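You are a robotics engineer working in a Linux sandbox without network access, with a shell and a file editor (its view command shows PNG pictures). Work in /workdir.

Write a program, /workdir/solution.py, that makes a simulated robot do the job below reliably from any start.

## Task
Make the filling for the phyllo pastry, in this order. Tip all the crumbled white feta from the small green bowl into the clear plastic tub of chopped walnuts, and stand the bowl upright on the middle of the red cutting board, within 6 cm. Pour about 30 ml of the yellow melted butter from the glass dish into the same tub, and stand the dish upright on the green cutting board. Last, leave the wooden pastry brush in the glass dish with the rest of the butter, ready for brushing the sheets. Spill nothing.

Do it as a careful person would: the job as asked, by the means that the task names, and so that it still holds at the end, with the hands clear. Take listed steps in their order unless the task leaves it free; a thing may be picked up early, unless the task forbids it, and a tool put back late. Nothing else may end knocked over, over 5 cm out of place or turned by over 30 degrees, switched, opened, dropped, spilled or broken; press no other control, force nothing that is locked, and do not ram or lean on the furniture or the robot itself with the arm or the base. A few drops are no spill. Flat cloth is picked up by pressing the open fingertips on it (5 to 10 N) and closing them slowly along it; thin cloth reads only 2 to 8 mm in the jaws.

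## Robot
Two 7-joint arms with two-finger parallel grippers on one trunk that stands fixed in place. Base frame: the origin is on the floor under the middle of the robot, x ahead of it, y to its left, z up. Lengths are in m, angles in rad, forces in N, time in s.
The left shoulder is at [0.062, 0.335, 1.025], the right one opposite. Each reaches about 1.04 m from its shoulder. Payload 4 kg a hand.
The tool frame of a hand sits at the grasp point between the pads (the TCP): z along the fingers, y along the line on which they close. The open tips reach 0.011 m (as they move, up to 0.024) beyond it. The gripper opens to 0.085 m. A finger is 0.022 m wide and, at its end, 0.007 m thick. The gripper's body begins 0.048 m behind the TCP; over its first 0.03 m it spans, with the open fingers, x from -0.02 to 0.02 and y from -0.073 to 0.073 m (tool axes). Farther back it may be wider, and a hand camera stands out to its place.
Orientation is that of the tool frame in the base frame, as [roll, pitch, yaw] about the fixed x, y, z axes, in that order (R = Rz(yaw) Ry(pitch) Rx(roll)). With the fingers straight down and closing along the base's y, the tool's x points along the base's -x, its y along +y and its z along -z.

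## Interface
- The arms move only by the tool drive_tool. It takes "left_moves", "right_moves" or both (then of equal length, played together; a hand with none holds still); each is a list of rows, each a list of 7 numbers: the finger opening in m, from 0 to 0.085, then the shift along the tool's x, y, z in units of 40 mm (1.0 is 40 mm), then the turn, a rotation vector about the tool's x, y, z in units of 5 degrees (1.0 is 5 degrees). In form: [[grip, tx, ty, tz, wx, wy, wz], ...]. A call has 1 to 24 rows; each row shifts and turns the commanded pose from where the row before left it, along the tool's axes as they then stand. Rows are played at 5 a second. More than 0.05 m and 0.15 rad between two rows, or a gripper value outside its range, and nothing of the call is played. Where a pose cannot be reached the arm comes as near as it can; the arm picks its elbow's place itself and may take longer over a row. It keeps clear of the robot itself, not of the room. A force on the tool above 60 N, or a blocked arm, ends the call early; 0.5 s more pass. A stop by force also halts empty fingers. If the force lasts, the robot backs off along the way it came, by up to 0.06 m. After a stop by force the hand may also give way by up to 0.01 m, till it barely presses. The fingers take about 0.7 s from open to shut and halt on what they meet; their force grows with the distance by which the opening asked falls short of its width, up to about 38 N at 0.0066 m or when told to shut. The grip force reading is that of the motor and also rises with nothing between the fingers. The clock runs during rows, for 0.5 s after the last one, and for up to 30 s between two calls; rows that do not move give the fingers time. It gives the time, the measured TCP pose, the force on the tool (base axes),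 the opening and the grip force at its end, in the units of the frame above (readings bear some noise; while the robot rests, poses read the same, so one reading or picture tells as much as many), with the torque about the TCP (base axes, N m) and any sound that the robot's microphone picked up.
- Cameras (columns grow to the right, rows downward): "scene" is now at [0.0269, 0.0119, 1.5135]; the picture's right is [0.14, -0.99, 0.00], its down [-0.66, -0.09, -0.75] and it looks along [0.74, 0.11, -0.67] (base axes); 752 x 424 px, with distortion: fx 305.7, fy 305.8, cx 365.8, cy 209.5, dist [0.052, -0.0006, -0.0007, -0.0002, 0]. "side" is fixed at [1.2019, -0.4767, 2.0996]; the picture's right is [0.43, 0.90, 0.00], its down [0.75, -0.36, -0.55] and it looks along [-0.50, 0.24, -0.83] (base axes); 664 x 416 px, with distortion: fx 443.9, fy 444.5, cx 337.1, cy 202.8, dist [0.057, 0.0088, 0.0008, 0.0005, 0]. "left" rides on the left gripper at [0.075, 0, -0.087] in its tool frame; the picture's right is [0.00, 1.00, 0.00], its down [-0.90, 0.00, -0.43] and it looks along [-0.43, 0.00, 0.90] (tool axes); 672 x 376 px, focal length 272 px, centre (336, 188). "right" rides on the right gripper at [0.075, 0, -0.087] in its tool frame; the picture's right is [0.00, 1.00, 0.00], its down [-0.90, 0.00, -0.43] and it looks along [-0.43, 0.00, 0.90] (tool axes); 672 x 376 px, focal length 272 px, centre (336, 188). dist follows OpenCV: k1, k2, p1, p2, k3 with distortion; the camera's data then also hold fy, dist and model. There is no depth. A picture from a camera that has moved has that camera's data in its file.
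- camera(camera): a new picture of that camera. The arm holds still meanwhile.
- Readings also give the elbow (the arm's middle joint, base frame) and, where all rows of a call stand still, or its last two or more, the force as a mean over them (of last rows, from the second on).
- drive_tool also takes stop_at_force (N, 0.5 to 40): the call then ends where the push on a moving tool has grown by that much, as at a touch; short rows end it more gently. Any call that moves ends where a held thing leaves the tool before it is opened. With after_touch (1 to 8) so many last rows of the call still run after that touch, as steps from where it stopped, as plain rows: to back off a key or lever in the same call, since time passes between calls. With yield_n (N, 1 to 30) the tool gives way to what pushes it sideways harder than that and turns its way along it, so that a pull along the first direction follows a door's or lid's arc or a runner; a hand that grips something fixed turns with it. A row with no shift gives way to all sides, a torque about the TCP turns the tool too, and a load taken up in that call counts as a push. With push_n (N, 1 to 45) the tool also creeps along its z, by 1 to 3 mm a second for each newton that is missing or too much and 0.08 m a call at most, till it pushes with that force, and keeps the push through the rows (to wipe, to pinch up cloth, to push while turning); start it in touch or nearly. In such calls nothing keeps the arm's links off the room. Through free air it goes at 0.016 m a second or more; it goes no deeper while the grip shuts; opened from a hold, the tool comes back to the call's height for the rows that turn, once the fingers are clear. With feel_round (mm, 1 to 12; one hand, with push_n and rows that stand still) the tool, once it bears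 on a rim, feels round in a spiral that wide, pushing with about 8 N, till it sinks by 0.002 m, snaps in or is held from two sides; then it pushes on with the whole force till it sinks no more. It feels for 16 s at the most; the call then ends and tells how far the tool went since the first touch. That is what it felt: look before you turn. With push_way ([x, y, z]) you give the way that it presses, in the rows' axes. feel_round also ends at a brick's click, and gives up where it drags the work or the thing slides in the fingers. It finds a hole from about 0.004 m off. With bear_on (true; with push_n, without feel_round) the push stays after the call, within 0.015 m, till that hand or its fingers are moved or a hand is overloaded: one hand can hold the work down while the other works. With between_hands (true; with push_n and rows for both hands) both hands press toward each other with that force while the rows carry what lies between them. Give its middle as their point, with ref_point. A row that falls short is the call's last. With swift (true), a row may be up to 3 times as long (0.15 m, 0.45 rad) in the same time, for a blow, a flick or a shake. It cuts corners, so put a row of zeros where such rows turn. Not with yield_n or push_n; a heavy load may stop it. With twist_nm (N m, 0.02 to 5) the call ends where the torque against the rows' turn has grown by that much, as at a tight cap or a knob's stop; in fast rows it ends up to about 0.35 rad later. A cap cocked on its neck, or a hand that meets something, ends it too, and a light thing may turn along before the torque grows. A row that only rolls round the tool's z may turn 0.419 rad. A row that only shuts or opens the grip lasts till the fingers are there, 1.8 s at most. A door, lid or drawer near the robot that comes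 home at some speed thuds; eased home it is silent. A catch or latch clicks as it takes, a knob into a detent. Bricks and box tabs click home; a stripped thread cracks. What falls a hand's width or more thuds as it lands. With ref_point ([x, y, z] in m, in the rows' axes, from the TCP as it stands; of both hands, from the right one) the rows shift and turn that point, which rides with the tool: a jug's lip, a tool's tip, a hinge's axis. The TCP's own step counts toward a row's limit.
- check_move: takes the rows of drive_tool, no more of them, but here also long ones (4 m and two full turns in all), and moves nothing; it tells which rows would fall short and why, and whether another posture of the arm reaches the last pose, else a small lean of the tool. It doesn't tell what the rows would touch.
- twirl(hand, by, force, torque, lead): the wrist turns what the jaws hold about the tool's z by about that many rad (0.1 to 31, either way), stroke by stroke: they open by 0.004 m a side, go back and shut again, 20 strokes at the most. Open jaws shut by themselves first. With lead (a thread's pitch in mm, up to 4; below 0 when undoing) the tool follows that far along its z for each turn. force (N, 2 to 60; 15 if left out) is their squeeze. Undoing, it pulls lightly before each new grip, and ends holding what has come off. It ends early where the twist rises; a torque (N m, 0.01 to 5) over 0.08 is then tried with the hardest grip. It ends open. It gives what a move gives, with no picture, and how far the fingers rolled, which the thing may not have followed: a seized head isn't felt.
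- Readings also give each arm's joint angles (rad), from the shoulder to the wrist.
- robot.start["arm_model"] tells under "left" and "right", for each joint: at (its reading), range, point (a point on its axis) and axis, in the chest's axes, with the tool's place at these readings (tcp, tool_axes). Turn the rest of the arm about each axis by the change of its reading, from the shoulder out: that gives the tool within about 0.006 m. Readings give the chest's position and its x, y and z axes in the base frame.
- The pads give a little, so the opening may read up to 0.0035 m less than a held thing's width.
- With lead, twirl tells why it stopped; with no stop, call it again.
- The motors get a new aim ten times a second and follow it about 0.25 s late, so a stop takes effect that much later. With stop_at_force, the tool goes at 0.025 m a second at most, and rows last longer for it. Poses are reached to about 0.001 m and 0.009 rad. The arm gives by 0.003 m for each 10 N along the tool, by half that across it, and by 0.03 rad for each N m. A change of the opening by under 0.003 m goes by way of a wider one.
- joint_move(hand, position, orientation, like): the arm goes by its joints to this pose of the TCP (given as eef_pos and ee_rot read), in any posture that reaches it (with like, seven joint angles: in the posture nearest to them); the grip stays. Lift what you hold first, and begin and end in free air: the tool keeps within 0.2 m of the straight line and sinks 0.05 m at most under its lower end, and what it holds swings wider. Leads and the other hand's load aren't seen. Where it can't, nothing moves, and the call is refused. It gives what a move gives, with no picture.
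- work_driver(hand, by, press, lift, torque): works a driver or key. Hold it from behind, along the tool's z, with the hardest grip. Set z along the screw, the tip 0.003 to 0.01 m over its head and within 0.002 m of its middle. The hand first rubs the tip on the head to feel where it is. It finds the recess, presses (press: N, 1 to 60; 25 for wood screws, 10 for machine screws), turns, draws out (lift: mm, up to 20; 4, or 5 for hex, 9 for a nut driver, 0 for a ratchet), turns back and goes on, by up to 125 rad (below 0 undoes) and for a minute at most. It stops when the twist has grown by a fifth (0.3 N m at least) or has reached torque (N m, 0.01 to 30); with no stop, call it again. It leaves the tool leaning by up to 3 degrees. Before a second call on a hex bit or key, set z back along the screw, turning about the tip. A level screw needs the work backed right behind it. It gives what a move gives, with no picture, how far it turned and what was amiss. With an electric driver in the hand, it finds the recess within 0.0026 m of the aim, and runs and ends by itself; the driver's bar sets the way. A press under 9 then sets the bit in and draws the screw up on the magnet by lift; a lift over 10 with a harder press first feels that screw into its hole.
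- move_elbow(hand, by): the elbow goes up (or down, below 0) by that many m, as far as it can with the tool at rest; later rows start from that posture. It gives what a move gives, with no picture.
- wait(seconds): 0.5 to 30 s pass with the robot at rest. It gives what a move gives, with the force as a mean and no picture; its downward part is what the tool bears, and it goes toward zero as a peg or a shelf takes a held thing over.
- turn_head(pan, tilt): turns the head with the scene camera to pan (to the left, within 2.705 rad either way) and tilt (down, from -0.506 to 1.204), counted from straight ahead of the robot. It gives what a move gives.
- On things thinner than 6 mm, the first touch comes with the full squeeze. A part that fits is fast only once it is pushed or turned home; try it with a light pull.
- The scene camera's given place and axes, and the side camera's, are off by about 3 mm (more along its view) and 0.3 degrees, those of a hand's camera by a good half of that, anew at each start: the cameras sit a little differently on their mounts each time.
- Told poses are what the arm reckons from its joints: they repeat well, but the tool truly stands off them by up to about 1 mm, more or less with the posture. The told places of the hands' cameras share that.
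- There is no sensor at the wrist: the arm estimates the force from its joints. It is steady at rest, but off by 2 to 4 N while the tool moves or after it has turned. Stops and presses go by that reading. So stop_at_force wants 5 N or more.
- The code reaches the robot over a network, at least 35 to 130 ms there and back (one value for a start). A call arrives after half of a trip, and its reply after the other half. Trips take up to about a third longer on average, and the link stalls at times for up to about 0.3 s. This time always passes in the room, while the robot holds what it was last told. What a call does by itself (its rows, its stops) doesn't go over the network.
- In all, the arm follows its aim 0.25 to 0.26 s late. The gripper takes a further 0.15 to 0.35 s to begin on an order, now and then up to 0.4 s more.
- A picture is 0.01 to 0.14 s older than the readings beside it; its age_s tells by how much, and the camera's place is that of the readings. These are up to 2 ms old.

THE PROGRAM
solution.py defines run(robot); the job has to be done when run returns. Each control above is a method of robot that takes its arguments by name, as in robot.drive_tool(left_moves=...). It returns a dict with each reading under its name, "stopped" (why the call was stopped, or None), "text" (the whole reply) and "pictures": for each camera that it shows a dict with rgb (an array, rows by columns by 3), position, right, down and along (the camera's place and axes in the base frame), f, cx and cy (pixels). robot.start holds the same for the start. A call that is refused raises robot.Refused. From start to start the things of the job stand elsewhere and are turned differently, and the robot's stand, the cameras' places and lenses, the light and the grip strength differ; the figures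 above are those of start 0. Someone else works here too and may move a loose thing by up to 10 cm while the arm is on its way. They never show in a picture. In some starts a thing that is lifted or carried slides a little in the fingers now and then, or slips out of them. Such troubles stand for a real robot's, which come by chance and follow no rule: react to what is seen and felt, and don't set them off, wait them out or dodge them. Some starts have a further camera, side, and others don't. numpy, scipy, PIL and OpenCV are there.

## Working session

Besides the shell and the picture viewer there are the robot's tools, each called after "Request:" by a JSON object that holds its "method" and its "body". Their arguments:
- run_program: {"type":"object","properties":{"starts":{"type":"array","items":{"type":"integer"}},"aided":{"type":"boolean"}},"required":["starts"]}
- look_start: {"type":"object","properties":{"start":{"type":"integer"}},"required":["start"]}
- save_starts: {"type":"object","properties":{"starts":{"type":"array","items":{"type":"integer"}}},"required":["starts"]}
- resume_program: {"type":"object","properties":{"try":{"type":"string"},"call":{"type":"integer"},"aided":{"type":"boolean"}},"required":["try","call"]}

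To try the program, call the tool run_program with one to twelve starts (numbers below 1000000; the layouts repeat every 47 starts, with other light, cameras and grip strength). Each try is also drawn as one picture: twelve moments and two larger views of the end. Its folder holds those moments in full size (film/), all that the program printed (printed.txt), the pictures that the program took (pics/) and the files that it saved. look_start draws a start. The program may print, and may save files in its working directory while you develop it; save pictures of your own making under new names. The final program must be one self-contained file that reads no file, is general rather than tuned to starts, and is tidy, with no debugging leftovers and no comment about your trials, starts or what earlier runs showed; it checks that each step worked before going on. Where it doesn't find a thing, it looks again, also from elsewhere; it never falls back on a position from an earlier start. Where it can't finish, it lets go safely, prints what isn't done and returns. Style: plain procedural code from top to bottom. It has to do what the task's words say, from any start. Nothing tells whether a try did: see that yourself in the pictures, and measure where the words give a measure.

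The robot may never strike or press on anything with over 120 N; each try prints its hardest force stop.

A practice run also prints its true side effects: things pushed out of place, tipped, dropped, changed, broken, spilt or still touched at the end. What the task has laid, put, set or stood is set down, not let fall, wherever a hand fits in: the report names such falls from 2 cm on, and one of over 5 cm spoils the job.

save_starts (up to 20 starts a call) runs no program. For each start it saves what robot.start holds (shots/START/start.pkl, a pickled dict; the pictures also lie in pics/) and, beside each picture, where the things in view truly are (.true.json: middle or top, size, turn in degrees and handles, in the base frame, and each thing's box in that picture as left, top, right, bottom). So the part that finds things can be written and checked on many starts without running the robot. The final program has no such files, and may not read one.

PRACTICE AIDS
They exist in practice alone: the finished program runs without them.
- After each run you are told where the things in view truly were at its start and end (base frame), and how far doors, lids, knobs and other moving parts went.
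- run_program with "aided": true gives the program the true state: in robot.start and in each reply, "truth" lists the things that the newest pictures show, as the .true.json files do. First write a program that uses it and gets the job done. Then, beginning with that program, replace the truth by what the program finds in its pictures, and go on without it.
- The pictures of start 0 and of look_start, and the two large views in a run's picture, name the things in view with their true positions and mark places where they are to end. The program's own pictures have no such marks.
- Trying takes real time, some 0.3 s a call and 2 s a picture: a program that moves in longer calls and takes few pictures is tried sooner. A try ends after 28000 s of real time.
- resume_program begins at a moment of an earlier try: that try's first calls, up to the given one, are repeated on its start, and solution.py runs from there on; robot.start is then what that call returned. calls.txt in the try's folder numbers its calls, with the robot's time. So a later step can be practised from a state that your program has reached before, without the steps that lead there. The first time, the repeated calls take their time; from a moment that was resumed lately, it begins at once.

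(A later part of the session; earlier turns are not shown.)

```bash
cd /workdir; cat src/d_job.py
```

```text
# ---------------------------------------------------------------- finding things

def head_picture(pan):
    now.readings = now.robot.turn_head(pan=float(pan), tilt=0.75)
    return take_picture("scene")


def find_boards():
    for hand in SHOULDER:
        park(hand, unwind=True)
    first = now.readings["head pan, tilt"][0]
    for pan in (0, 0.4, -0.4, 0.9, -0.9):
        picture = head_picture(first + pan)
        for board in (RED, GREEN):
            if board.name not in now.poses:
                recognise_board(picture, board)
        if RED.name in now.poses and GREEN.name in now.poses:
            glimpse(picture, TUB, (where(RED) + where(GREEN)) / 2, 0.36)
            glimpse(picture, BRUSH, where(RED), 0.24)
            return
    raise Setback("the cutting boards were not found")


def look_at(hand, target, distance, slant=0.0):
    """A picture of the target by the hand's camera, from the side by the slant; None if out of reach."""
    yaws, pitches = np.arange(-60, 61, 20) * DEG, np.arange(65, 10, -5) * DEG
    turns = pointing(bearing(target - SHOULDER[hand]) + yaws[:, None], pitches)
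    poses = shifted(target) @ turns @ shifted(-LENS - distance * LENS_AXIS)
    costs = effort(hand, poses) + abs(yaws[:, None] - slant) + abs(pitches - (55 * DEG - 0.6 * abs(slant)))
    for index in cheapest(costs, 1):
        travel(hand, poses[index])
        return take_picture(hand)
    return None


def nearest_hand(point):
    return min(SHOULDER, key=lambda hand: norm(point - SHOULDER[hand]))


def look_closely(hand, thing):
    """Looks for the thing where it was last seen, from up to three sides. Tells whether it is there."""
    for distance, slant in ((0.24, 0), (0.3, 0.7), (0.3, -0.7)):
        near = where(thing)
        picture = look_at(hand, near, distance, slant) or look_at(nearest_hand(near), near, distance, slant)
        if picture and recognise(picture, thing, near, 0.16):
            for neighbour in (TUB, BOWL, DISH):
                if neighbour is not thing:
                    recognise(picture, neighbour, near, 0.2)
            return True
    return False


def find(hand, thing):
    """Finds the thing, with this hand's camera if it can; searches the workplace if it must."""
    if thing.name in now.poses and look_closely(hand, thing):
        return
    middle, leftward = (where(RED) + where(GREEN)) / 2, unit(where(GREEN) - where(RED))
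    back = np.cross(leftward, UP)
    back *= np.sign(back @ middle)
    views = [(hand, where(RED) if thing is BRUSH else middle + 0.25 * back - 0.15 * leftward), ("scene", middle)]
    views += [(None, middle + far * back + left * leftward)
              for far, left in ((0.25, -0.35), (0.25, 0.05), (0, -0.3), (-0.1, 0), (0, 0.3))]
    for camera, target in views:
        if camera == "scene":
            for busy in sorted(now.out):
                park(busy)
            picture = head_picture(bearing(target))
        else:
            picture = look_at(camera or nearest_hand(target), target, 0.42)
        if picture and glimpse(picture, thing, target, 0.48) and look_closely(hand, thing):
            return
    now.poses.pop(thing.name, None)
    raise Setback(f"the {thing.name} was not found")


# ---------------------------------------------------------------- handling the bowl and the dish

def pinch(vessel, side, pitch):
    """The hold on the vessel's wall at its -x side, with the fingers along the rim and pitched down."""
    depth = min(vessel.deepest, 0.053 * np.sin(pitch))
    behind = min(depth / np.tan(pitch), 0.0375 * np.cos(pitch))
    ahead = min(depth * np.tan(pitch), 0.022 * np.sin(pitch))
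    chord = vessel.wall - (behind + ahead) ** 2 / (16 * vessel.radius)
    return (shifted([-chord, 0, 0]) @ pitched(-vessel.lean) @ shifted([0, side * (behind - ahead) / 2, -depth])
            @ pointing(side * np.pi / 2, pitch) @ shifted([0.011, 0, -0.024]))


def backed_off(grips):
    """Where the open fingers are just clear of the rim."""
    return grips @ shifted([0.02, 0, -0.055])


def grip_options(hand, vessel, hold, spots):
    """Tool poses and their costs for the vessel upright at each of the spots, turned every way."""
    grips = shifted(np.reshape(spots, (-1, 1, 3))) @ yawed(all_round(48)) @ hold
    return grips, (effort(hand, grips, vessel) + effort(hand, backed_off(grips), vessel)) / 2


def tipped(vessel, hold, way, tilt):
    """The tool pose with the vessel tilted, its lip over the tub and its foot just above it.

    The way tells the bearing in which it is tilted, and which place on its rim is the lip.
    """
    toward, round_rim = way.T
    below_lip = ((vessel.outline - [vessel.radius, 0]) @ [np.sin(tilt), -np.cos(tilt)]).max()
    lip = shifted(where(TUB) + UP * (0.02 + below_lip)) @ yawed(toward) @ shifted([vessel.lead, 0, 0])
    return lip @ pitched(tilt) @ shifted([-vessel.radius, 0, 0]) @ yawed(-np.sign(hold[1, 2]) * round_rim) @ hold


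def tipping(vessel, hold, way, start, end, step=8 * DEG):
    return [tipped(vessel, hold, way, tilt) for tilt in np.linspace(start, end, int(abs(end - start) / step) + 2)]


def pour_options(hand, vessel, hold):
    ways = np.array(list(product(all_round(48), np.radians(vessel.lips))))
    poses = np.array(tipping(vessel, hold, ways, 0, vessel.full_tilt, 30 * DEG))
    return ways, effort(hand, poses, vessel).max(0) + 0.4 * abs(ways[:, 1] - ways[0, 1])


def room_at(vessel, spots):
    """How much room is left round the vessel if it stands at each of the spots."""
    gaps = [norm((spots - where(other))[:, :2], axis=1) - other.radius for other in other_vessels(vessel)]
    if BRUSH.name in now.poses:
        gaps.append(gap_to_brush(now.poses[BRUSH.name], spots) - 0.023)
    return np.min([np.ones(len(spots)), *gaps], 0) - vessel.radius


def final_spots(vessel):
    """Where the vessel may end, with a cost that grows away from the middle of its board."""
    if vessel is BOWL:
        offsets = np.vstack([ring(0, 0, 1), ring(0.015, 0, 8), ring(0.03, 0, 12)])
        spots, costs = standing(vessel, where(RED) + offsets), 40 * norm(offsets, axis=1)
    else:
        offsets = square(0.1, 0.05) * [1.1, 0.6, 0]
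        spots, costs = standing(vessel, placed(now.poses[GREEN.name], offsets)), 6 * norm(offsets, axis=1)
    return spots, np.where(room_at(vessel, spots) > 0.01, costs, np.inf)


def carry_options(hand, vessel, pitches, spots, spot_costs, pours):
    """The ways in which the hand can pick the vessel up, pour from it and stand it on one of the spots."""
    options = []
    for (rank, pitch), side in product(enumerate(pitches), (1, -1)):
        hold = pinch(vessel, side, pitch * DEG)
        grips, costs = grip_options(hand, vessel, hold, where(vessel))
        for index in cheapest(costs, 1):
            cost = 0.3 * rank + 0.5 * costs[index]
            cost += (grip_options(hand, vessel, hold, spots)[1].min(1) + spot_costs).min()
            cost += np.sort(pour_options(hand, vessel, hold)[1])[:3].mean() if pours else 0
            if np.isfinite(cost):
                options.append(SimpleNamespace(cost=cost, hand=hand, hold=hold, grip=grips[index]))
    return options


def best_of(options):
    """The cheapest option. A change of hands costs extra, and so does a hold like one that led to a dead end."""
    def cost(option):
        dead_ends = sum(hand == option.hand and hold[:3, 2] @ option.hold[:3, 2] > 0.9 for hand, hold in now.dead_ends)
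        return option.cost + 0.7 * (option.hand not in now.out) + 3 * dead_ends
    return min(options, key=cost)


def slide_of(vessel, hold):
    """How far the vessel's wall has slid toward the fingertips since it was gripped."""
    wall = [-vessel.radius, 0, 0]
    return placed(inv(hold), wall)[2] - placed(inv(now.first_hold), wall)[2]


def check_hold(hand, vessel):
    """Measures how the vessel sits in the fingers, as it may sag or slide. Gives the picture, and the fit or None."""
    picture, tool = take_picture(hand), tool_pose(hand)
    guesses = [nudged(vessel, tool @ shifted([slide / 4, 0, slide]) @ inv(now.first_hold), [0, 0, 0, 0, 0.03 + 7 * slide])
               for slide in (0, 0.007, 0.014, 0.021)]
    fits = [fit_rim(picture, vessel, guess, (0.0015, 0.004, 0.004, 0.06, 0.06), now.level * (vessel is DISH))
            for guess in guesses + [tool @ inv(now.hold)]]
    before = slide_of(vessel, now.hold)
    best = max(fits, key=lambda fit: fit.strength - 2 * abs(slide_of(vessel, inv(fit.pose) @ tool) - before))
    if best.strength < 0.22:
        return picture, None
    now.hold, now.level = inv(best.pose) @ tool, best.level or now.level
    return picture, best


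def insist_on_hold(hand, vessel):
    """Checks that the vessel sits deep enough in the fingers to pour from it."""
    for _ in range(2):
        if check_hold(hand, vessel)[1] and slide_of(vessel, now.hold) < 0.014:
            return
    raise Setback(f"the {vessel.name} does not sit in the fingers as it should")


def pick_up_vessel(vessel, options):
    """Lifts the vessel a little by the best of the options. Gives the hand that holds it."""
    if not options:
        raise Setback(f"no hand can take the {vessel.name} from where it stands")
    choice = best_of(options)
    hand, planned_at = choice.hand, where(vessel)
    now.opening[hand] = RIM_OPENING
    travel(hand, backed_off(choice.grip))
    if not recognise(take_picture(hand), vessel, planned_at, 0.16) or norm(where(vessel) - planned_at) > 0.012:
        raise Setback(f"the {vessel.name} is not where it was")
    grip = shifted((where(vessel) - planned_at) * [1, 1, 0]) @ choice.grip
    move(hand, [backed_off(grip), grip], 0.07)
    width = set_fingers(hand, 0.0)
    if not 0.003 < width < 0.015:
        set_fingers(hand, RIM_OPENING)
        move(hand, [backed_off(grip)], 0.07)
        raise Setback(f"the fingers missed the wall of the {vessel.name}")
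    now.held, now.hold, now.first_hold, now.holder = vessel, choice.hold, choice.hold, hand
    move(hand, [blend(grip, aloft(hand, grip, vessel, now.hold), 0.2)], 0.03)
    insist_on_hold(hand, vessel)
    return hand


def carry(hand, goals, costs, then=lambda index: [], straight=False):
    """Carries the held thing to the best goal from which the arm can go on. Gives that goal's index."""
    turning = 1 - goals[..., :3, 2] @ tool_pose(hand)[:3, 2]
    for elbow in (0, 0.3, -0.1):
        if elbow:
            now.readings = now.robot.move_elbow(hand=hand, by=elbow)
        for index in cheapest(costs + 0.1 * turning, 20):
            way = [goals[index]] if straight else route_to(hand, goals[index])
            if in_reach(hand, way + then(index)):
                move(hand, way, *((0.05, 0.2) if straight else (0.13, 0.45) if now.held is DISH else (0.2, 0.65)))
                return index
    now.dead_ends.append((hand, now.first_hold))
    raise Setback(f"the arm cannot take the {now.held.name} where it has to go")


def past_load(hand, picture):
    """The hand's picture with the held thing marked as hidden."""
    outline = ring(0.03) * [4.5, 1, 1] if now.held is BRUSH else ring(now.held.radius + 0.005)
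    return masked(picture, [placed(tool_pose(hand) @ inv(now.hold), outline)])


def check_target(hand, target, turns, costs):
    """Carries the held thing to the target vessel and looks past it, as that may have been moved meanwhile.

    The tool is turned as in one of the given poses.
    """
    sight = unit(LENS_AXIS + [0.15, -0.5 if inv(now.hold)[1, 3] > 0 else 0.5, 0.07])
    for distance in (0.24, 0.33, 0.27):
        expected = where(target)
        views = shifted(expected - turns[:, :3, 3]) @ turns @ shifted(-LENS - distance * sight)
        carry(hand, views, effort(hand, views, now.held) + np.minimum(costs, 2))
        picture = past_load(hand, take_picture(hand) if now.held is BRUSH else check_hold(hand, now.held)[0])
        if not recognise(picture, target, expected, 0.16):
            glimpse(picture, target, expected, 0.16)
        elif norm(where(target) - expected) < 0.03:
            return
    raise Setback(f"the {target.name} is not where it was")


def stand_down(hand, vessel, spots, spot_costs, straight=False):
    """Stands the held vessel on the best of the spots, lets go, and checks that it stands there."""
    grips, costs = grip_options(hand, vessel, now.hold, spots)
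    index = carry(hand, raised(grips, 0.03), costs + spot_costs[:, None], lambda at: [grips[at]], straight)
    goal = grips[index] @ inv(now.hold)
    picture = past_load(hand, check_hold(hand, vessel)[0])
    if recognise(picture, BRUSH, goal[:3, 3], 0.16) and room_at(vessel, goal[None, :3, 3])[0] < -0.005:
        raise Setback(f"the brush lies where the {vessel.name} is to stand")
    grip = goal @ now.hold
    move(hand, [raised(grip, 0.012)], 0.04, 0.2)
    for _ in range(3):
        drive(hand, [raised(grip, -0.01)], 0.012, 0.2, stop_at_force=6)
        if tool_pose(hand)[2, 3] < grip[2, 3] + 0.008:
            break
    set_fingers(hand, RIM_OPENING)
    now.held, now.poses[vessel.name] = None, goal
    move(hand, [backed_off(tool_pose(hand))], 0.08)
    if not recognise(take_picture(hand), vessel, goal[:3, 3], 0.04):
        raise Setback(f"the {vessel.name} is not where it was set down")


def tilt_over_tub(hand, vessel, way):
    """Tilts the vessel as far as nothing runs out yet, and checks the hold once more."""
    move(hand, tipping(vessel, now.hold, way, 0, vessel.dry_tilt), 0.1, 0.3)
    insist_on_hold(hand, vessel)


def bring_to_tub(hand, vessel):
    """Brings the held vessel upright over the tub. Gives the way in which it will be tilted."""
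    ways, costs = pour_options(hand, vessel, now.hold)
    check_target(hand, TUB, tipped(vessel, now.hold, ways, 0), costs)
    ways, costs = pour_options(hand, vessel, now.hold)
    return ways[carry(hand, tipped(vessel, now.hold, ways, 0), costs,
                      lambda at: tipping(vessel, now.hold, ways[at], 0, vessel.full_tilt, 20 * DEG))]


def tip_feta(hand):
    way = bring_to_tub(hand, BOWL)
    tilt_over_tub(hand, BOWL, way)
    move(hand, tipping(BOWL, now.hold, way, BOWL.dry_tilt, BOWL.full_tilt), 0.1, 0.2)
    now.readings = now.robot.wait(seconds=1)
    now.poured[BOWL.name] = True
    move(hand, raised(np.array(tipping(BOWL, now.hold, way, BOWL.full_tilt, 0)), 0.015), 0.15, 0.6)


def measure_butter(hand):
    """The millilitres in the held dish, once they have come to rest."""
    amounts = []
    for _ in range(7):
        now.readings = now.robot.wait(seconds=0.5 if amounts else 1)
        fit = check_hold(hand, DISH)[1]
        if fit and fit.level:
            amounts.append(butter_below(fit.level * fit.pose[2, 2], tilt_of(fit.pose)))
        if len(amounts) == 5 or len(amounts) > 1 and np.ptp(amounts[-2:]) < 1.5:
            return np.median(amounts[-3:])
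    now.dead_ends.append((hand, now.first_hold))
    raise Setback("the butter's level cannot be seen")


def pour_butter(hand):
    """Pours in rounds: tilts the dish till it holds only what is to stay, then measures it upright."""
    way = bring_to_tub(hand, DISH)
    tilts = np.arange(24, 60, 0.5) * DEG
    holds = np.array([butter_below(0.0023 - DISH.radius * np.sin(tilt), tilt) for tilt in tilts])
    keep = None
    for _ in range(7):
        left = measure_butter(hand)
        now.butter_at_first = now.butter_at_first or left
        missing = BUTTER_ML - (now.butter_at_first - left)
        if missing < 3:
            now.poured[DISH.name] = True
            return
        keep = (keep or left) - 0.7 * missing
        tilt = np.interp(-keep, -holds, tilts)
        tilt_over_tub(hand, DISH, way)
        move(hand, tipping(DISH, now.hold, way, DISH.dry_tilt, tilt), 0.04, 0.09)
        now.readings = now.robot.wait(seconds=2.5)
        move(hand, tipping(DISH, now.hold, way, tilt, 0), 0.1, 0.25)
    raise Setback("the butter does not run as it should")


def fetch_nearer(vessel, hand):
    """Moves the vessel over the bare counter into the hand's reach, with whichever hand gets at it."""
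    start, along = where(vessel), now.poses[GREEN.name][:3, 0]
    forward = np.cross(along, UP) * -np.sign(np.cross(along, UP) @ start)
    spots = standing(vessel, [start + far * forward + aside * along
                              for far in np.arange(0.03, 0.2, 0.02) for aside in (0, 0.04, -0.04, 0.08, -0.08)])
    free = (room_at(vessel, spots) > 0.03) & (room_at(vessel, (start + spots) / 2) > 0.02)
    free &= (margin_on(GREEN, spots) < -0.18) & (abs(margin_on(RED, spots)) > 0.06)
    costs = (4 * norm(spots - start, axis=1) + 10 * abs((spots - start) @ along)
             + 40 * np.maximum(0, norm(spots - SHOULDER[hand], axis=1) - 0.93))
    costs = np.where(free, costs, np.inf)
    options = [option for helper in SHOULDER
               for option in carry_options(helper, vessel, (44, 40, 36, 32, 28, 24), spots, costs, False)]
    stand_down(pick_up_vessel(vessel, options), vessel, spots, costs, straight=True)


def empty_and_stand(vessel, board, pour):
    """Pours from the vessel, unless that is done, and stands it on its board. Gives the hand that did so."""
    pours = not now.poured[vessel.name]
    hand = nearest_hand(where(board))
    if pours:
        find(hand, TUB)
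    for _ in range(3):
        find(hand, vessel)
        options = [option for either in SHOULDER
                   for option in carry_options(either, vessel, vessel.pitches, *final_spots(vessel), pours)]
        if options:
            break
        fetch_nearer(vessel, hand)
    hand = pick_up_vessel(vessel, options)
    move(hand, [aloft(hand, tool_pose(hand), vessel, now.hold)], 0.05)
    if pours:
        pour(hand)
    stand_down(hand, vessel, *final_spots(vessel))
    return hand


def feta_in_bowl(hand):
    """Whether a crumb is seen in the standing bowl, from one of two sides."""
    for slant in (0.4, -0.4):
        picture = look_at(hand, where(BOWL), 0.24, slant)
        if picture and recognise(picture, BOWL, where(BOWL), 0.04) and crumb_in(picture, now.poses[BOWL.name]):
            return True
    return False


# ---------------------------------------------------------------- handling the brush

def brush_holds():
    """Holds across the handle, leaning along it, with the lowest corner of the pads just above the board."""
    holds, costs = [], []
    for yaw, pitch in product((0, np.pi), np.array([90, 75, 60, 45, 105]) * DEG):
        height = 0.0015 - BRUSH.height + 0.0235 * np.sin(pitch) + 0.011 * abs(np.cos(pitch))
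        holds.append(shifted([BRUSH.grip - 0.012 * np.cos(yaw) * np.cos(pitch), 0, height]) @ pointing(yaw, pitch))
        costs.append(np.cos(pitch) ** 2)
    return np.array(holds), np.array(costs)


def ways_into_dish(rim):
    """Ways of the brush into the dish: down into the middle, then on till its bristles are at the far wall."""
    stages = [shifted([ahead, 0, DISH_FLOOR + above]) @ pitched(slope * DEG) @ shifted([-BRUSH.tip, 0, BRUSH.height])
              for ahead, above, slope in ((0.008, 0.07, 33), (0.012, 0.006, 37), (0.036, 0, 28))]
    return (shifted(rim) @ yawed(all_round(24)))[:, None] @ np.array(stages)


def places_aside():
    """Poses of the brush on the red board, clear of its middle and of the vessels."""
    poses = now.poses[RED.name] @ shifted(square(0.14, 0.028) + UP * BRUSH.height)[:, None] @ yawed(all_round(24))
    poses = poses.reshape(-1, 4, 4)
    ends = poses[:, None, :3, 3] + np.array([[BRUSH.tip], [-BRUSH.tip]]) * poses[:, None, :3, 0]
    return np.array([pose for pose in poses[margin_on(RED, ends).min(1) > 0.015]
                     if gap_to_brush(pose, where(RED)) > 0.105
                     and all(gap_to_brush(pose, where(v)) > v.radius + 0.035 for v in other_vessels(BRUSH))])


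def taking_costs(hand, brushes):
    """The cost of each hold on the brush lying at each of the poses."""
    holds, costs = brush_holds()
    grips = brushes[..., None, :, :] @ holds
    return costs + np.maximum(effort(hand, grips), effort(hand, raised(grips, 0.05)))


def dipping_costs(hand):
    """The cost of laying the brush into the dish with each hold."""
    return effort(hand, ways_into_dish(where(DISH))[:, :, None] @ brush_holds()[0]).max(1).min(0)


def onward_costs(brushes):
    """The cost of taking the brush from each of the poses to the dish, once bowl and dish are on their boards."""
    present = now.poses
    now.poses = {**present, **{vessel.name: shifted(standing(vessel, where(board)))
                               for vessel, board in ((BOWL, RED), (DISH, GREEN)) if not now.poured[vessel.name]}}
    costs = np.min([(taking_costs(hand, brushes) + dipping_costs(hand)).min(-1) for hand in SHOULDER], 0)
    now.poses = present
    return costs


def options_aside():
    places, options = places_aside(), []
    onward = onward_costs(places)
    for hand in SHOULDER:
        costs = taking_costs(hand, now.poses[BRUSH.name]) + taking_costs(hand, places) + onward[:, None]
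        for place, hold in cheapest(costs, 1):
            options.append(SimpleNamespace(
                cost=costs[place, hold], hand=hand, hold=brush_holds()[0][hold], place=places[place]))
    return options


def options_into_dish():
    options = []
    for hand in SHOULDER:
        costs = taking_costs(hand, now.poses[BRUSH.name]) + dipping_costs(hand)
        for hold in cheapest(costs, 1):
            options.append(SimpleNamespace(cost=costs[hold], hand=hand, hold=brush_holds()[0][hold]))
    return options


def pick_up_brush(options):
    """Lifts the brush by the best of the options, and gives that option."""
    if not options:
        raise Setback("no hand can take the brush from where it lies")
    choice = best_of(options)
    hand, hold, planned_at = choice.hand, choice.hold, where(BRUSH)
    now.opening[hand] = HANDLE_OPENING
    travel(hand, raised(now.poses[BRUSH.name] @ hold, 0.05))
    if not recognise(take_picture(hand), BRUSH, planned_at, 0.04) or norm(where(BRUSH) - planned_at) > 0.02:
        raise Setback("the brush is not where it was")
    grip = now.poses[BRUSH.name] @ hold
    move(hand, [raised(grip, 0.03), grip], 0.05)
    if not 0.012 < set_fingers(hand, 0.0) < 0.028:
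        raise Setback("the fingers missed the handle of the brush")
    now.held, now.hold, now.first_hold, now.holder = BRUSH, hold, hold, hand
    move(hand, [raised(grip, 0.05)], 0.06)
    return choice


def lay_brush(hand, ways):
    """Lays the held brush down along the best of the ways, each of three poses, and draws the hand away."""
    grips = ways @ now.hold
    way = ways[carry(hand, grips[:, 0], effort(hand, grips).max(1), lambda at: list(grips[at]))]
    move(hand, way[:2] @ now.hold, 0.07)
    move(hand, way[2:] @ now.hold, 0.03, 0.15)
    set_fingers(hand, HANDLE_OPENING)
    now.held, now.poses[BRUSH.name] = None, way[-1]
    clear = tool_pose(hand) @ shifted([0, 0, -0.045])
    drive(hand, [clear, raised(clear, 0.04)], 0.1, 0.3)


def put_brush_aside():
    choice = pick_up_brush(options_aside())
    lay_brush(choice.hand, np.array([[raised(choice.place, height) for height in (0.04, 0.01, 0.0005)]]))
    find(choice.hand, BRUSH)


def brush_in_dish(hand):
    """Whether the brush is seen to lean in the dish, with its bristles down in the butter."""
    pivot = shifted(where(DISH))
    turns = pivot @ yawed(np.arange(-40, 41, 2) * DEG) @ inv(pivot) @ now.poses[BRUSH.name]
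    poses = (turns[:, None] @ shifted(square(0.018, 0.003))).reshape(-1, 4, 4)
    for slant in (0.7, -0.7, 0):
        picture = look_at(hand, where(DISH), 0.32, slant)
        if picture and outline_likeness(picture, BRUSH, poses, 0.004, BRUSH.ferrule).max() > 0.5:
            return True
    return False


# ---------------------------------------------------------------- the job

def add_feta():
    hand = nearest_hand(where(RED))
    find(hand, BRUSH)
    brush = now.poses[BRUSH.name]
    if gap_to_brush(brush, where(RED)) < BOWL.radius + 0.04 or onward_costs(brush) > 1.3:
        put_brush_aside()
    if feta_in_bowl(empty_and_stand(BOWL, RED, tip_feta)):
        now.poured[BOWL.name] = False
        if feta_in_bowl(empty_and_stand(BOWL, RED, tip_feta)):
            print("Not done: tip out the last crumbs of feta.")


def add_butter():
    empty_and_stand(DISH, GREEN, pour_butter)


def leave_brush():
    hand = nearest_hand(where(DISH))
    if BRUSH.name in now.poses and tilt_of(now.poses[BRUSH.name]) > 10 * DEG and brush_in_dish(hand):
        return
    find(hand, BRUSH)
    if norm((where(BOWL) - where(RED))[:2]) > 0.045:
        add_feta()
    if not options_into_dish():
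        put_brush_aside()
    hand = pick_up_brush(options_into_dish()).hand
    costs = effort(hand, ways_into_dish(where(DISH)) @ now.hold).max(1)
    check_target(hand, DISH, yawed(all_round(len(costs))) @ now.hold, costs)
    lay_brush(hand, ways_into_dish(where(DISH)))
    if not brush_in_dish(hand):
        raise Setback("the brush does not lean in the dish")


def clear_hands():
    for hand in sorted(now.out):
        park(hand)


def let_go():
    """Puts whatever is held back where it was taken from, or else on its board, and opens the fingers."""
    hand, thing = now.holder, now.held
    if thing is BRUSH:
        move(hand, route_to(hand, raised(now.poses[BRUSH.name] @ now.hold, 0.002)), 0.1)
    elif thing:
        pose = tool_pose(hand) @ inv(now.hold)
        level = pose @ turned(unit(np.cross(UP, pose[2, :3])) * tilt_of(pose))
        drive(hand, [aloft(hand, level @ now.hold, thing, now.hold)], 0.05, 0.3)
        spots, costs = final_spots(thing)
        stand_down(hand, thing, np.vstack([where(thing), spots]), np.append(0, costs + 2))
    now.held = None
    for hand in sorted(now.out):
        if now.opening[hand] == 0:
            set_fingers(hand, HANDLE_OPENING)


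def attempt(step):
    """Tries a step a few times, each time with empty hands. Tells whether it worked."""
    for _ in range(6):
        try:
            let_go()
            step()
            return True
        except (Setback, now.robot.Refused) as setback:
            print(f"Setback: {setback}")
    return False


def run(robot):
    vars(now).update(
        robot=robot, readings=robot.start, poses={}, tints={}, out=set(), opening=dict.fromkeys(SHOULDER, 0.085),
        held=None, hold=None, first_hold=None, holder=None, dead_ends=[],
        poured={BOWL.name: False, DISH.name: False}, level=-0.034, butter_at_first=None)
    steps = [(find_boards, "find the cutting boards"),
             (add_feta, "tip the feta into the tub and stand the bowl on the red board"),
             (add_butter, "pour the butter into the tub and stand the dish on the green board"),
             (leave_brush, "leave the brush in the dish")]
    while steps and attempt(steps[0][0]):
        steps.pop(0)
    attempt(clear_hands)
    for _, task in steps:
        print(f"Not done: {task}.")
```

```bash
cd /workdir/dev; cat lg.sh; cat hook.py; cat build.sh; ls ..; ls ../runs 2>/dev/null | tail -15
```

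```text
#!/bin/bash
awk -v a=$2 -v b=$3 '$1>=a && $1<=b' /workdir/runs/$1/log.txt | sed 's/\["[a-z]* joints allow[^"]*"\]//; s/  */ /g' | cut -c1-${4:-170}


# ---- development hook
import pickle, builtins, time
np.set_printoptions(precision=3, suppress=True, linewidth=200)
_log = open('log.txt', 'w'); _EV = []; _TR = {}; _N = [0]; _FIX = False
_NAME = {'tub': 'deli tub', 'bowl': 'pinch bowl', 'dish': 'butter dish', 'brush': 'pastry brush'}
def log(*a): builtins.print('%6.1f' % now.readings.get('time_s', 0), *a, file=_log, flush=True)
def print(*a): builtins.print('%.0f' % now.readings['time_s'], *[str(x)[:110] for x in a]); log('PRINT', *a)
class _Spy:
    def __init__(s, r): s.r = r; s.Refused = r.Refused; s.start = r.start
    def __getattr__(s, n):
        def f(**k):
            r = getattr(s.r, n)(**k)
            if n == 'camera': _TR.clear(); _N[0] += 1
            if 'truth' in r: _TR.update({x['name']: x for x in r['truth']})
            if n == 'check_move' and 'every row is in reach' not in r['text']: log('   check', r['text'][:230].replace('\n', ' '))
            if n in ('drive_tool', 'joint_move', 'move_elbow'):
                h = k.get('hand') or ('left' if 'left_moves' in k else 'right'); x = ''
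                if now.held and _NAME[now.held.name] in _TR:
                    t = _TR[_NAME[now.held.name]]
                    R = Rotation.from_euler('xyz', r[h + '_ee_rot']).as_matrix()
                    x = 'IN %s %s tilt %s' % (now.held.name, np.round(R.T @ (np.array(t['centre']) - r[h + '_eef_pos']) * 1000), t['tilt'])
                log('  ', n[:5], h[0], r[h + '_eef_pos'], np.round(r[h + '_joint angles'], 1), 'el %.2f' % r[h + '_elbow'][2], 'F %.0f' % norm(r[h + '_contact_force']), 'w', r[h + '_gripper_width'], r[h + '_finger_force'], x,
                    (r['stopped'] or '')[:90], [k_[:60] + (str(v)[:60] if 'ound' in k_ or 'ear' in k_ else '') for k_, v in r.items() if 'joints allow' not in k_ and not k_.startswith(('left_', 'right_', 'chest', 'head', 'stopped', 'text', 'time', 'truth', 'pictures'))] or '')
            return r
        return f
def _true(thing):
    t = _TR.get(_NAME[thing.name])
    return t and shifted(standing(thing, t['centre'])) @ yawed(t['yaw'] * DEG * (thing is BRUSH))
def _event(**k):
    _EV.append(dict(k, n=_N[0], t=now.readings['time_s'], truth=dict(_TR), poses=dict(now.poses), held=now.held and now.held.name, hold=now.hold, first_hold=now.first_hold, poured=dict(now.poured), level=now.level, tints={k: list(v) for k, v in now.tints.items()},
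                    readings={k: v for k, v in now.readings.items() if k.startswith(('left_', 'right_'))}))
    pickle.dump(_EV, open('meta.pkl', 'wb'))
def _wrap_find(f):
    def g(picture, thing, near, reach):
        _event(f=f.__name__, thing=thing.name, near=near, reach=reach)
        before = now.poses.get(thing.name)
        ok = f(picture, thing, near, reach); T = _true(thing); x = ''
        if T is not None:
            at = [BRUSH.grip * (thing is BRUSH), 0, 0]
            err = norm(placed(now.poses[thing.name], at) - placed(T, at)) if ok else 9
            x = 'err %.1f' % (err * 1000) if ok else ''
            due = norm((T[:3, 3] - near)[:2]) < (0.05 if f.__name__ == 'recognise' else reach * 0.8)
            if (ok or due) and err > (0.006 if f.__name__ == 'recognise' else 0.05):
                x += ' WRONG'
                if _FIX: now.poses[thing.name] = T; ok = True
        if ok or x or reach != 0.2: log('SEE', _N[0], f.__name__, thing.name, ok, where(thing) if ok else '', x)
        return ok
    return g
recognise = _wrap_find(recognise); glimpse = _wrap_find(glimpse)
def _wrap(f, show):
    def g(*a):
        _event(f=f.__name__, args=[getattr(x, 'name', x) for x in a if not isinstance(x, dict)])
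        r = f(*a); log('SEE', _N[0], f.__name__, show(a, r)); return r
    return g
def _held(a, r):
    t = _TR.get(_NAME[a[1].name])
    if not r[1]: return 'WEAK'
    f = r[1]; r = r, f.pose
    return '%s s %.2f slide %.0f V %.1f tilt %.1f' % (a[1].name, f.strength, 1000 * slide_of(a[1], now.hold), f.level and butter_below(f.level * f.pose[2, 2], tilt_of(f.pose)), tilt_of(r[1]) / DEG) + (' true %s err %s' % (t['tilt'], np.round(1000 * (placed(r[1], [0, 0, -0.027]) - t['centre']), 1)) if t else '')
check_hold = _wrap(check_hold, _held)
crumb_in = _wrap(crumb_in, lambda a, r: r); feta_in_bowl = _wrap(feta_in_bowl, lambda a, r: r)
brush_in_dish = _wrap(brush_in_dish, lambda a, r: (r, _TR.get('pastry brush', {}).get('tilt')))
measure_butter = _wrap(measure_butter, lambda a, r: '%.1f' % r)
_run = run
def run(robot):
    _run(_Spy(robot)); log('END')
#!/bin/bash
# build.sh [hook...]: joins the parts into dev/sol.py, and with the hooks into solution.py
cd /workdir; cat src/[a-d]_*.py > dev/sol.py; cp dev/sol.py solution.py
for h in "$@"; do cat dev/$h.py >> solution.py; done
python3 -m py_compile solution.py
__pycache__
dev
pics
runs
shots
solution.py
src
start0
023_start33
023_start48
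023_start6
024_start29
024_start47
024_start48
024_start52
024_start55
024_start57
024_start62
024_start64
024_start67
024_start69
024_start81
024_start95
```

```bash
cd /workdir/dev; ./lg.sh 024_start57 150 185 260
```

```text
 152.9 drive l [0.2309, 0.3649, 1.1298] [ 0.8 1.3 -2.9 2.1 -0.5 2. 1.4] el 1.15 F 3 w 0.0091 26.4 IN dish [-22. -47. 29.] tilt 3 ['the left upper arm leant on something, up to 12 N']
 160.7 SEE 21 check_hold dish s 0.66 slide -1 V 115.8 tilt 3.3 true 3 err [ 0.8 -2.4 -1.4]
 160.7 SEE 21 recognise tub True [0.353 0.38 1.023] err 3.2
 160.7 check left hand would fall short: row 3, 4, 5, 6, 7, 8, 9, 10 (row 3: joint 3, 6 at its end (1 is at the shoulder); short by 0.007 m and 0.0 rad; another posture of the arm reaches the last pose)
 160.7 check left hand would fall short: row 3, 4, 5, 6, 7, 8, 9, 10 (row 3: joint 3, 6 at its end (1 is at the shoulder); short by 0.016 m and 0.017 rad; another posture of the arm reaches the last pose)
 160.7 check left hand would fall short: row 4, 5, 6, 7, 8, 9, 10 (row 4: joint 3, 6 at its end (1 is at the shoulder); short by 0.043 m and 0.035 rad; another posture of the arm reaches the last pose)
 160.7 check left hand would fall short: row 3, 4, 5, 6, 7, 8, 9, 10 (row 3: joint 3, 6 at its end (1 is at the shoulder); short by 0.024 m and 0.035 rad; another posture of the arm reaches the last pose)
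 160.7 check left hand would fall short: row 4, 5, 6, 7, 8, 9, 10 (row 4: joint 3, 6 at its end (1 is at the shoulder); short by 0.025 m and 0.035 rad; another posture of the arm reaches the last pose)
 160.7 check left hand would fall short: row 3, 4, 5, 6, 7, 8, 9, 10 (row 3: joint 3, 6 at its end (1 is at the shoulder); short by 0.031 m and 0.052 rad; another posture of the arm reaches the last pose)
 160.7 check left hand would fall short: row 4, 5, 6, 7, 8, 9, 10 (row 4: joint 3, 6 at its end (1 is at the shoulder); short by 0.008 m and 0.017 rad; another posture of the arm reaches the last pose)
 160.7 check left hand would fall short: row 3, 4, 5, 6, 7, 8, 9, 10 (row 3: joint 3, 6 at its end (1 is at the shoulder); short by 0.037 m and 0.087 rad; another posture of the arm reaches the last pose)
 160.7 check left hand would fall short: row 5, 6, 7, 8, 9, 10 (row 5: joint 3, 6 at its end (1 is at the shoulder); short by 0.026 m and 0.087 rad; another posture of the arm reaches the last pose)
 160.7 check left hand would fall short: row 3, 4, 5, 6, 7, 8, 9, 10 (row 3: joint 3, 6 at its end (1 is at the shoulder); short by 0.042 m and 0.122 rad; another posture of the arm reaches the last pose)
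 160.7 check left hand would fall short: row 8, 9, 10 (row 8: joint 3, 6 at its end (1 is at the shoulder); short by 0.022 m and 0.244 rad; another posture of the arm reaches the last pose)
 160.7 check left hand would fall short: row 3, 4, 5, 6, 7, 8, 9, 10 (row 3: joint 3, 6 at its end (1 is at the shoulder); short by 0.046 m and 0.157 rad; another posture of the arm reaches the last pose)
 160.7 check left hand would fall short: row 3, 4, 5, 6, 7, 8, 9, 10 (row 3: joint 3, 6 at its end (1 is at the shoulder); short by 0.048 m and 0.192 rad; another posture of the arm reaches the last pose)
 160.7 check left hand would fall short: row 4, 5, 6, 7, 8 (row 4: the arm would meet the robot's body; short by 0.088 m and 0.942 rad; another posture of the arm reaches the last pose)
 160.7 drive l [0.1127, 0.3917, 1.1228] [ 0.1 1.4 -2.9 2. -0.2 1.8 1. ] el 1.09 F 20 w 0.0091 26.4 IN dish [-14. -49. 29.] tilt 9 ['the left upper arm leant on something, up to 22 N']
 167.6 drive l [0.0851, 0.3479, 1.1196] [-0.3 1.4 -2.8 2. -0. 1.8 0.9] el 1.09 F 36 w 0.0072 26.6 IN dish [ -8. -49. 25.] tilt 18 ['left hand out of reach, approached as far as the arm can', 'the left upper arm leant on something, up to 35 N', 'hardest press o
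 170.0 PRINT Setback: row 1 steps farther than a row can; nothing moved
 170.0 drive l [0.0864, 0.3459, 1.1202] [-0.3 1.4 -2.8 2. -0. 1.8 0.9] el 1.08 F 32 w 0.0077 26.7 IN dish [ -8. -49. 26.] tilt 20 ['the left upper arm leant on something, up to 33 N', 'hardest press of base, trunk or arm so far']
 171.5 drive l [0.4613, 0.1558, 1.0909] [-0.6 1.4 -2.2 1.4 0.8 1.7 1.1] el 1.11 F 3 w 0.0067 26.5 IN dish [ -7. -48. 24.] tilt 22 ['the left upper arm leant on something, up to 31 N', 'hardest press of base, trunk or arm so far']
 176.8 drive l [0.8427, 0.2257, 1.0193] [-0.4 1.4 -2. 0.7 1.3 1.3 1.1] el 1.10 F 4 w 0.0067 27.0 IN dish [ -8. -50. 25.] tilt 24 ['hardest press of base, trunk or arm so far']
 181.4 SEE 22 check_hold WEAK
 181.4 SEE 22 recognise brush False 
 181.4 drive l [0.8426, 0.2249, 1.0004] [-0.4 1.4 -2. 0.7 1.3 1.3 1.1] el 1.09 F 4 w 0.0067 26.4 IN dish [ -8. -49. 24.] tilt 24 ['hardest press of base, trunk or arm so far']
 184.3 drive l [0.8427, 0.2244, 0.987] [-0.4 1.4 -1.9 0.7 1.3 1.2 1.1] el 1.08 F 2 w 0.0067 26.5 IN dish [ -8. -49. 25.] tilt 24 stopped in row 11 (left hand): the force on the tool changed by as much as was asked; the ['hardest press of base, trunk or arm so 
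```

```bash
cd /workdir/dev; ./lg.sh 024_start57 0 153 200 | grep -v "check left\|check right"
```

```text
 0.0 joint l [0.3601, 0.6598, 1.2504] [-0.9 0. -0.1 1.3 -0. 1.4 0. ] el 1.45 F 1 w 0.0851 0.0 
 8.1 drive r [0.3738, -0.3357, 1.205] [ 1.9 -0.4 1.2 1.4 0.4 1.9 2.6] el 1.41 F 1 w 0.0851 0.0 
 9.7 joint r [0.3603, -0.6598, 1.2502] [-0. 0. 0.8 1.3 -0. 1.4 0. ] el 1.44 F 9 w 0.0851 0.1 
 19.1 SEE 1 glimpse tub True [0.345 0.381 1.023] err 5.8
 19.1 SEE 1 glimpse brush True [0.52 0.068 0.957] err 3.6
 19.1 drive l [0.4766, 0.0937, 1.0783] [-0.3 0.1 -0.8 1.9 0.1 0.6 -0.1] el 1.45 F 2 w 0.0851 0.0 
 25.0 SEE 2 recognise brush True [0.518 0.063 0.957] err 3.0
 25.0 drive l [0.4799, 0.0107, 1.027] [ 0.2 0.7 -1. 1.2 0.6 1.5 1.1] el 1.34 F 2 w 0.0403 0.0 
 30.0 SEE 3 recognise brush True [0.519 0.065 0.957] err 1.5
 30.0 drive l [0.48, 0.0123, 0.9768] [ 0.2 0.8 -1. 1.3 0.6 1.4 1.1] el 1.33 F 2 w 0.0403 0.1 
 32.8 drive l [0.4799, 0.0122, 0.9772] [ 0.2 0.8 -1. 1.3 0.6 1.4 1.1] el 1.33 F 2 w 0.0211 26.5 
 34.2 drive l [0.481, 0.0133, 1.0275] [ 0.2 0.7 -1. 1.2 0.6 1.5 1.1] el 1.34 F 2 w 0.0211 26.7 IN brush [-67. -1. 20.] tilt 0 
 36.5 drive l [0.3548, -0.0138, 1.0157] [ 0.3 0.5 -0.9 1.5 0.4 1.4 0.5] el 1.39 F 4 w 0.0211 26.2 IN brush [-67. -0. 20.] tilt 1 
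 39.5 drive l [0.3554, -0.0135, 0.9869] [ 0.3 0.6 -0.9 1.5 0.5 1.3 0.4] el 1.39 F 2 w 0.0211 26.5 IN brush [-66. -1. 20.] tilt 1 
 41.3 drive l [0.3549, -0.0142, 0.9786] [ 0.3 0.6 -0.9 1.6 0.5 1.3 0.4] el 1.38 F 3 w 0.0211 27.2 IN brush [-66. -1. 20.] tilt 1 
 42.9 drive l [0.3545, -0.0135, 0.9783] [ 0.3 0.6 -0.9 1.6 0.5 1.2 0.4] el 1.38 F 3 w 0.04 0.1 IN brush [-66. -1. 21.] tilt 0 
 44.1 drive l [0.3538, -0.0135, 1.0637] [ 0.3 0.5 -0.9 1.4 0.4 1.5 0.5] el 1.40 F 1 w 0.04 0.1 
 46.4 drive l [0.3353, 0.0774, 1.0837] [-0.2 -0.3 -0.7 2. -0.4 0.8 0.4] el 1.43 F 2 w 0.04 0.1 
 49.4 SEE 4 recognise brush True [0.362 0.051 0.957] err 2.8
 49.4 drive l [0.3163, 0.3768, 1.1524] [-0.6 -0.5 -0.2 1.9 -0.2 1.3 0.3] el 1.40 F 2 w 0.04 0.0 
 52.9 SEE 5 recognise tub True [0.351 0.38 1.023] err 2.3
 52.9 drive l [0.6769, 0.1779, 1.2507] [-0.1 0.4 -0.6 0.9 0.4 1.3 -0.2] el 1.41 F 1 w 0.04 0.0 
 56.8 SEE 6 glimpse bowl True [ 0.9 -0.068 0.996] err 2.8
 56.8 drive l [0.8261, -0.0338, 1.1024] [ 0.3 0.8 -0.5 0.8 0.6 0.7 -0.3] el 1.31 F 2 w 0.04 0.0 
 59.8 SEE 7 recognise bowl True [ 0.9 -0.07 0.996] err 3.8
 59.8 drive l [0.8377, -0.0821, 1.0515] [ 0.2 1. -0.7 0.7 0.6 0.7 0.2] el 1.25 F 3 w 0.0259 0.2 
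 62.3 SEE 8 recognise bowl True [ 0.9 -0.068 0.996] err 2.8
 62.3 drive l [0.8643, -0.0932, 1.0008] [ 0.3 1.1 -0.7 0.6 0.6 0.7 0.2] el 1.21 F 3 w 0.0259 0.0 
 65.0 drive l [0.8643, -0.093, 1.0013] [ 0.3 1.1 -0.7 0.6 0.6 0.7 0.2] el 1.21 F 2 w 0.0072 26.7 
 66.4 drive l [0.8565, -0.0891, 1.0224] [ 0.3 1.1 -0.7 0.6 0.6 0.7 0.2] el 1.22 F 1 w 0.0072 26.3 IN bowl [-24. -37. 32.] tilt 2 
 68.5 SEE 9 check_hold bowl s 0.70 slide 5 V 0.0 tilt 4.3 true 2 err [ 0.7 -0.2 -2.5]
 68.5 drive l [0.8182, -0.0719, 1.109] [ 0.2 0.9 -0.7 0.7 0.6 0.8 0.2] el 1.28 F 4 w 0.0072 26.9 IN bowl [-23. -37. 32.] tilt 2 
 72.1 drive l [0.2257, 0.3105, 1.1001] [ 1.3 0. 0.2 2.1 0.5 1.8 -2.4] el 1.45 F 1 w 0.0064 26.8 IN bowl [-24. -36. 35.] tilt 7 
 77.5 SEE 10 check_hold bowl s 0.68 slide 5 V 0.0 tilt 6.1 true 7 err [ 1.9 0.2 -1.4]
 77.5 SEE 10 recognise tub True [0.354 0.38 1.023] err 3.5
 77.5 drive l [0.4068, 0.2942, 1.1083] [ 1. 0.3 0.4 1.7 0.6 1.6 -1.9] el 1.43 F 3 w 0.0064 26.2 IN bowl [-23. -36. 36.] tilt 1 
 80.4 drive l [0.3965, 0.3287, 1.1283] [ 0.9 -0.3 0.7 1.8 0.2 1.2 -1.6] el 1.43 F 2 w 0.0064 26.6 IN bowl [-23. -36. 36.] tilt 51 
 84.8 SEE 11 check_hold bowl s 0.66 slide 6 V 0.0 tilt 54.3 true 51 err [ 0.7 -2.1 0. ]
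 84.8 drive l [0.3833, 0.3779, 1.122] [ 1. -0.8 1.1 2. 0.1 1. -1.4] el 1.33 F 1 w 0.0064 26.5 IN bowl [-23. -37. 36.] tilt 87 
 90.2 drive l [0.3704, 0.4259, 1.0949] [ 1.1 -1.4 1.4 2.1 -0. 0.9 -1.2] el 1.08 F 1 w 0.0064 26.8 IN bowl [-23. -37. 35.] tilt 128 
 96.9 drive l [0.4065, 0.2918, 1.1235] [ 1. 0.3 0.3 1.7 0.7 1.7 -1.9] el 1.43 F 1 w 0.0064 26.7 IN bowl [-23. -37. 35.] tilt 4 
 102.1 drive l [0.4699, -0.0077, 1.0471] [ 1.2 0.4 0.1 1.7 1. 1.1 -1.7] el 1.41 F 2 w 0.0064 26.2 IN bowl [-23. -37. 36.] tilt 4 
 105.7 SEE 12 check_hold bowl s 0.72 slide 6 V 0.0 tilt 4.1 true 4 err [-0.1 -0.6 -3.9]
 105.7 SEE 12 recognise brush False 
 105.7 drive l [0.4723, -0.0071, 1.0329] [ 1.1 0.4 0.1 1.7 0.9 1. -1.6] el 1.41 F 3 w 0.0064 26.6 IN bowl [-23. -37. 35.] tilt 1 
 108.0 drive l [0.4716, -0.009, 1.0157] [ 1.1 0.4 0.1 1.7 0.9 1. -1.7] el 1.40 F 3 w 0.0064 26.5 IN bowl [-22. -38. 35.] tilt 1 stopped in row 13 (left hand): the force on the tool changed by as much 
 111.2 drive l [0.4712, -0.0081, 1.0158] [ 1.1 0.4 0.1 1.7 0.9 1. -1.7] el 1.41 F 2 w 0.0259 0.0 IN bowl [-23. -38. 36.] tilt 0 
 112.4 drive l [0.4478, -0.0187, 1.0681] [ 1.2 0.4 0. 1.6 0.9 1.2 -1.6] el 1.41 F 1 w 0.0259 0.1 
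 114.5 SEE 13 recognise bowl True [0.473 0.034 1.008] err 2.8
 114.5 drive l [0.4047, 0.0541, 1.1195] [ 1. -0.1 0. 2. 0.8 0.8 -1.2] el 1.44 F 1 w 0.0259 0.1 
 116.7 SEE 14 recognise bowl True [0.473 0.034 1.008] err 2.7
 116.7 SEE 14 crumb_in False
 116.7 drive l [0.4317, 0.0932, 1.1199] [ 1.7 -0.4 1.1 2. 0. 0.6 0.4] el 1.42 F 3 w 0.0259 0.0 
 120.0 SEE 15 recognise bowl True [0.473 0.036 1.008] err 2.1
 120.0 SEE 15 crumb_in False
 120.0 SEE 15 feta_in_bowl False
 120.0 drive l [0.3251, 0.3754, 1.1534] [ 0.6 -0.5 0.3 1.9 0.4 1.3 -0.5] el 1.40 F 2 w 0.0259 0.0 
 123.5 SEE 16 recognise tub True [0.35 0.38 1.023] err 2.2
 123.5 drive l [0.6771, 0.1787, 1.2524] [ 0.6 0.4 0.7 0.9 -0.4 1.3 0.2] el 1.41 F 1 w 0.0259 0.1 
 127.0 SEE 17 glimpse dish True [0.899 0.234 0.994] err 1.8
 127.0 drive l [0.839, 0.2412, 1.1127] [ 0.4 0.7 0.6 0.9 -0.6 0.9 0.3] el 1.34 F 1 w 0.0259 0.0 
 129.6 SEE 18 recognise dish True [0.898 0.234 0.994] err 2.6
 129.6 drive l [0.8235, 0.2297, 1.0412] [-0.1 0.9 0.1 0.8 -0.8 1.1 1.6] el 1.30 F 2 w 0.0259 0.1 
 133.3 SEE 19 recognise dish True [0.896 0.236 0.994] err 3.5
 133.3 drive l [0.8431, 0.2177, 0.9895] [-0.1 0.9 0.1 0.8 -0.8 1.1 1.7] el 1.27 F 2 w 0.0259 0.1 
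 135.8 drive l [0.8424, 0.2182, 0.9908] [-0.1 0.9 0.1 0.8 -0.8 1. 1.7] el 1.27 F 2 w 0.0091 26.8 
 137.4 drive l [0.8379, 0.2171, 1.0088] [-0.1 0.9 0.1 0.8 -0.8 1.1 1.6] el 1.28 F 4 w 0.0088 26.5 IN dish [-20. -48. 32.] tilt 2 
 139.5 SEE 20 check_hold dish s 0.44 slide 3 V 113.1 tilt 2.5 true 2 err [-1.5 -0.2 -3.1]
 139.5 drive l [0.8133, 0.2155, 1.0995] [-0. 0.8 0.1 0.7 -0.8 1.2 1.5] el 1.31 F 4 w 0.0088 26.8 IN dish [-21. -48. 31.] tilt 2 
 143.2 drive l [0.4295, 0.0366, 1.1112] [ 0.1 0.5 -0.2 1.3 -0.7 1.6 2.3] el 1.40 F 3 w 0.0088 26.6 IN dish [-21. -48. 31.] tilt 2 
 148.2 drive l [0.1561, 0.216, 1.1225] [-0.2 0.3 -1.1 1.7 -0.1 2. 3.1] el 1.43 F 5 w 0.0088 26.5 IN dish [-21. -47. 32.] tilt 1 
 152.9 drive l [0.2309, 0.3649, 1.1298] [ 0.8 1.3 -2.9 2.1 -0.5 2. 1.4] el 1.15 F 3 w 0.0091 26.4 IN dish [-22. -47. 29.] tilt 3 ['the left upper arm leant on something, up to 12 N']
```

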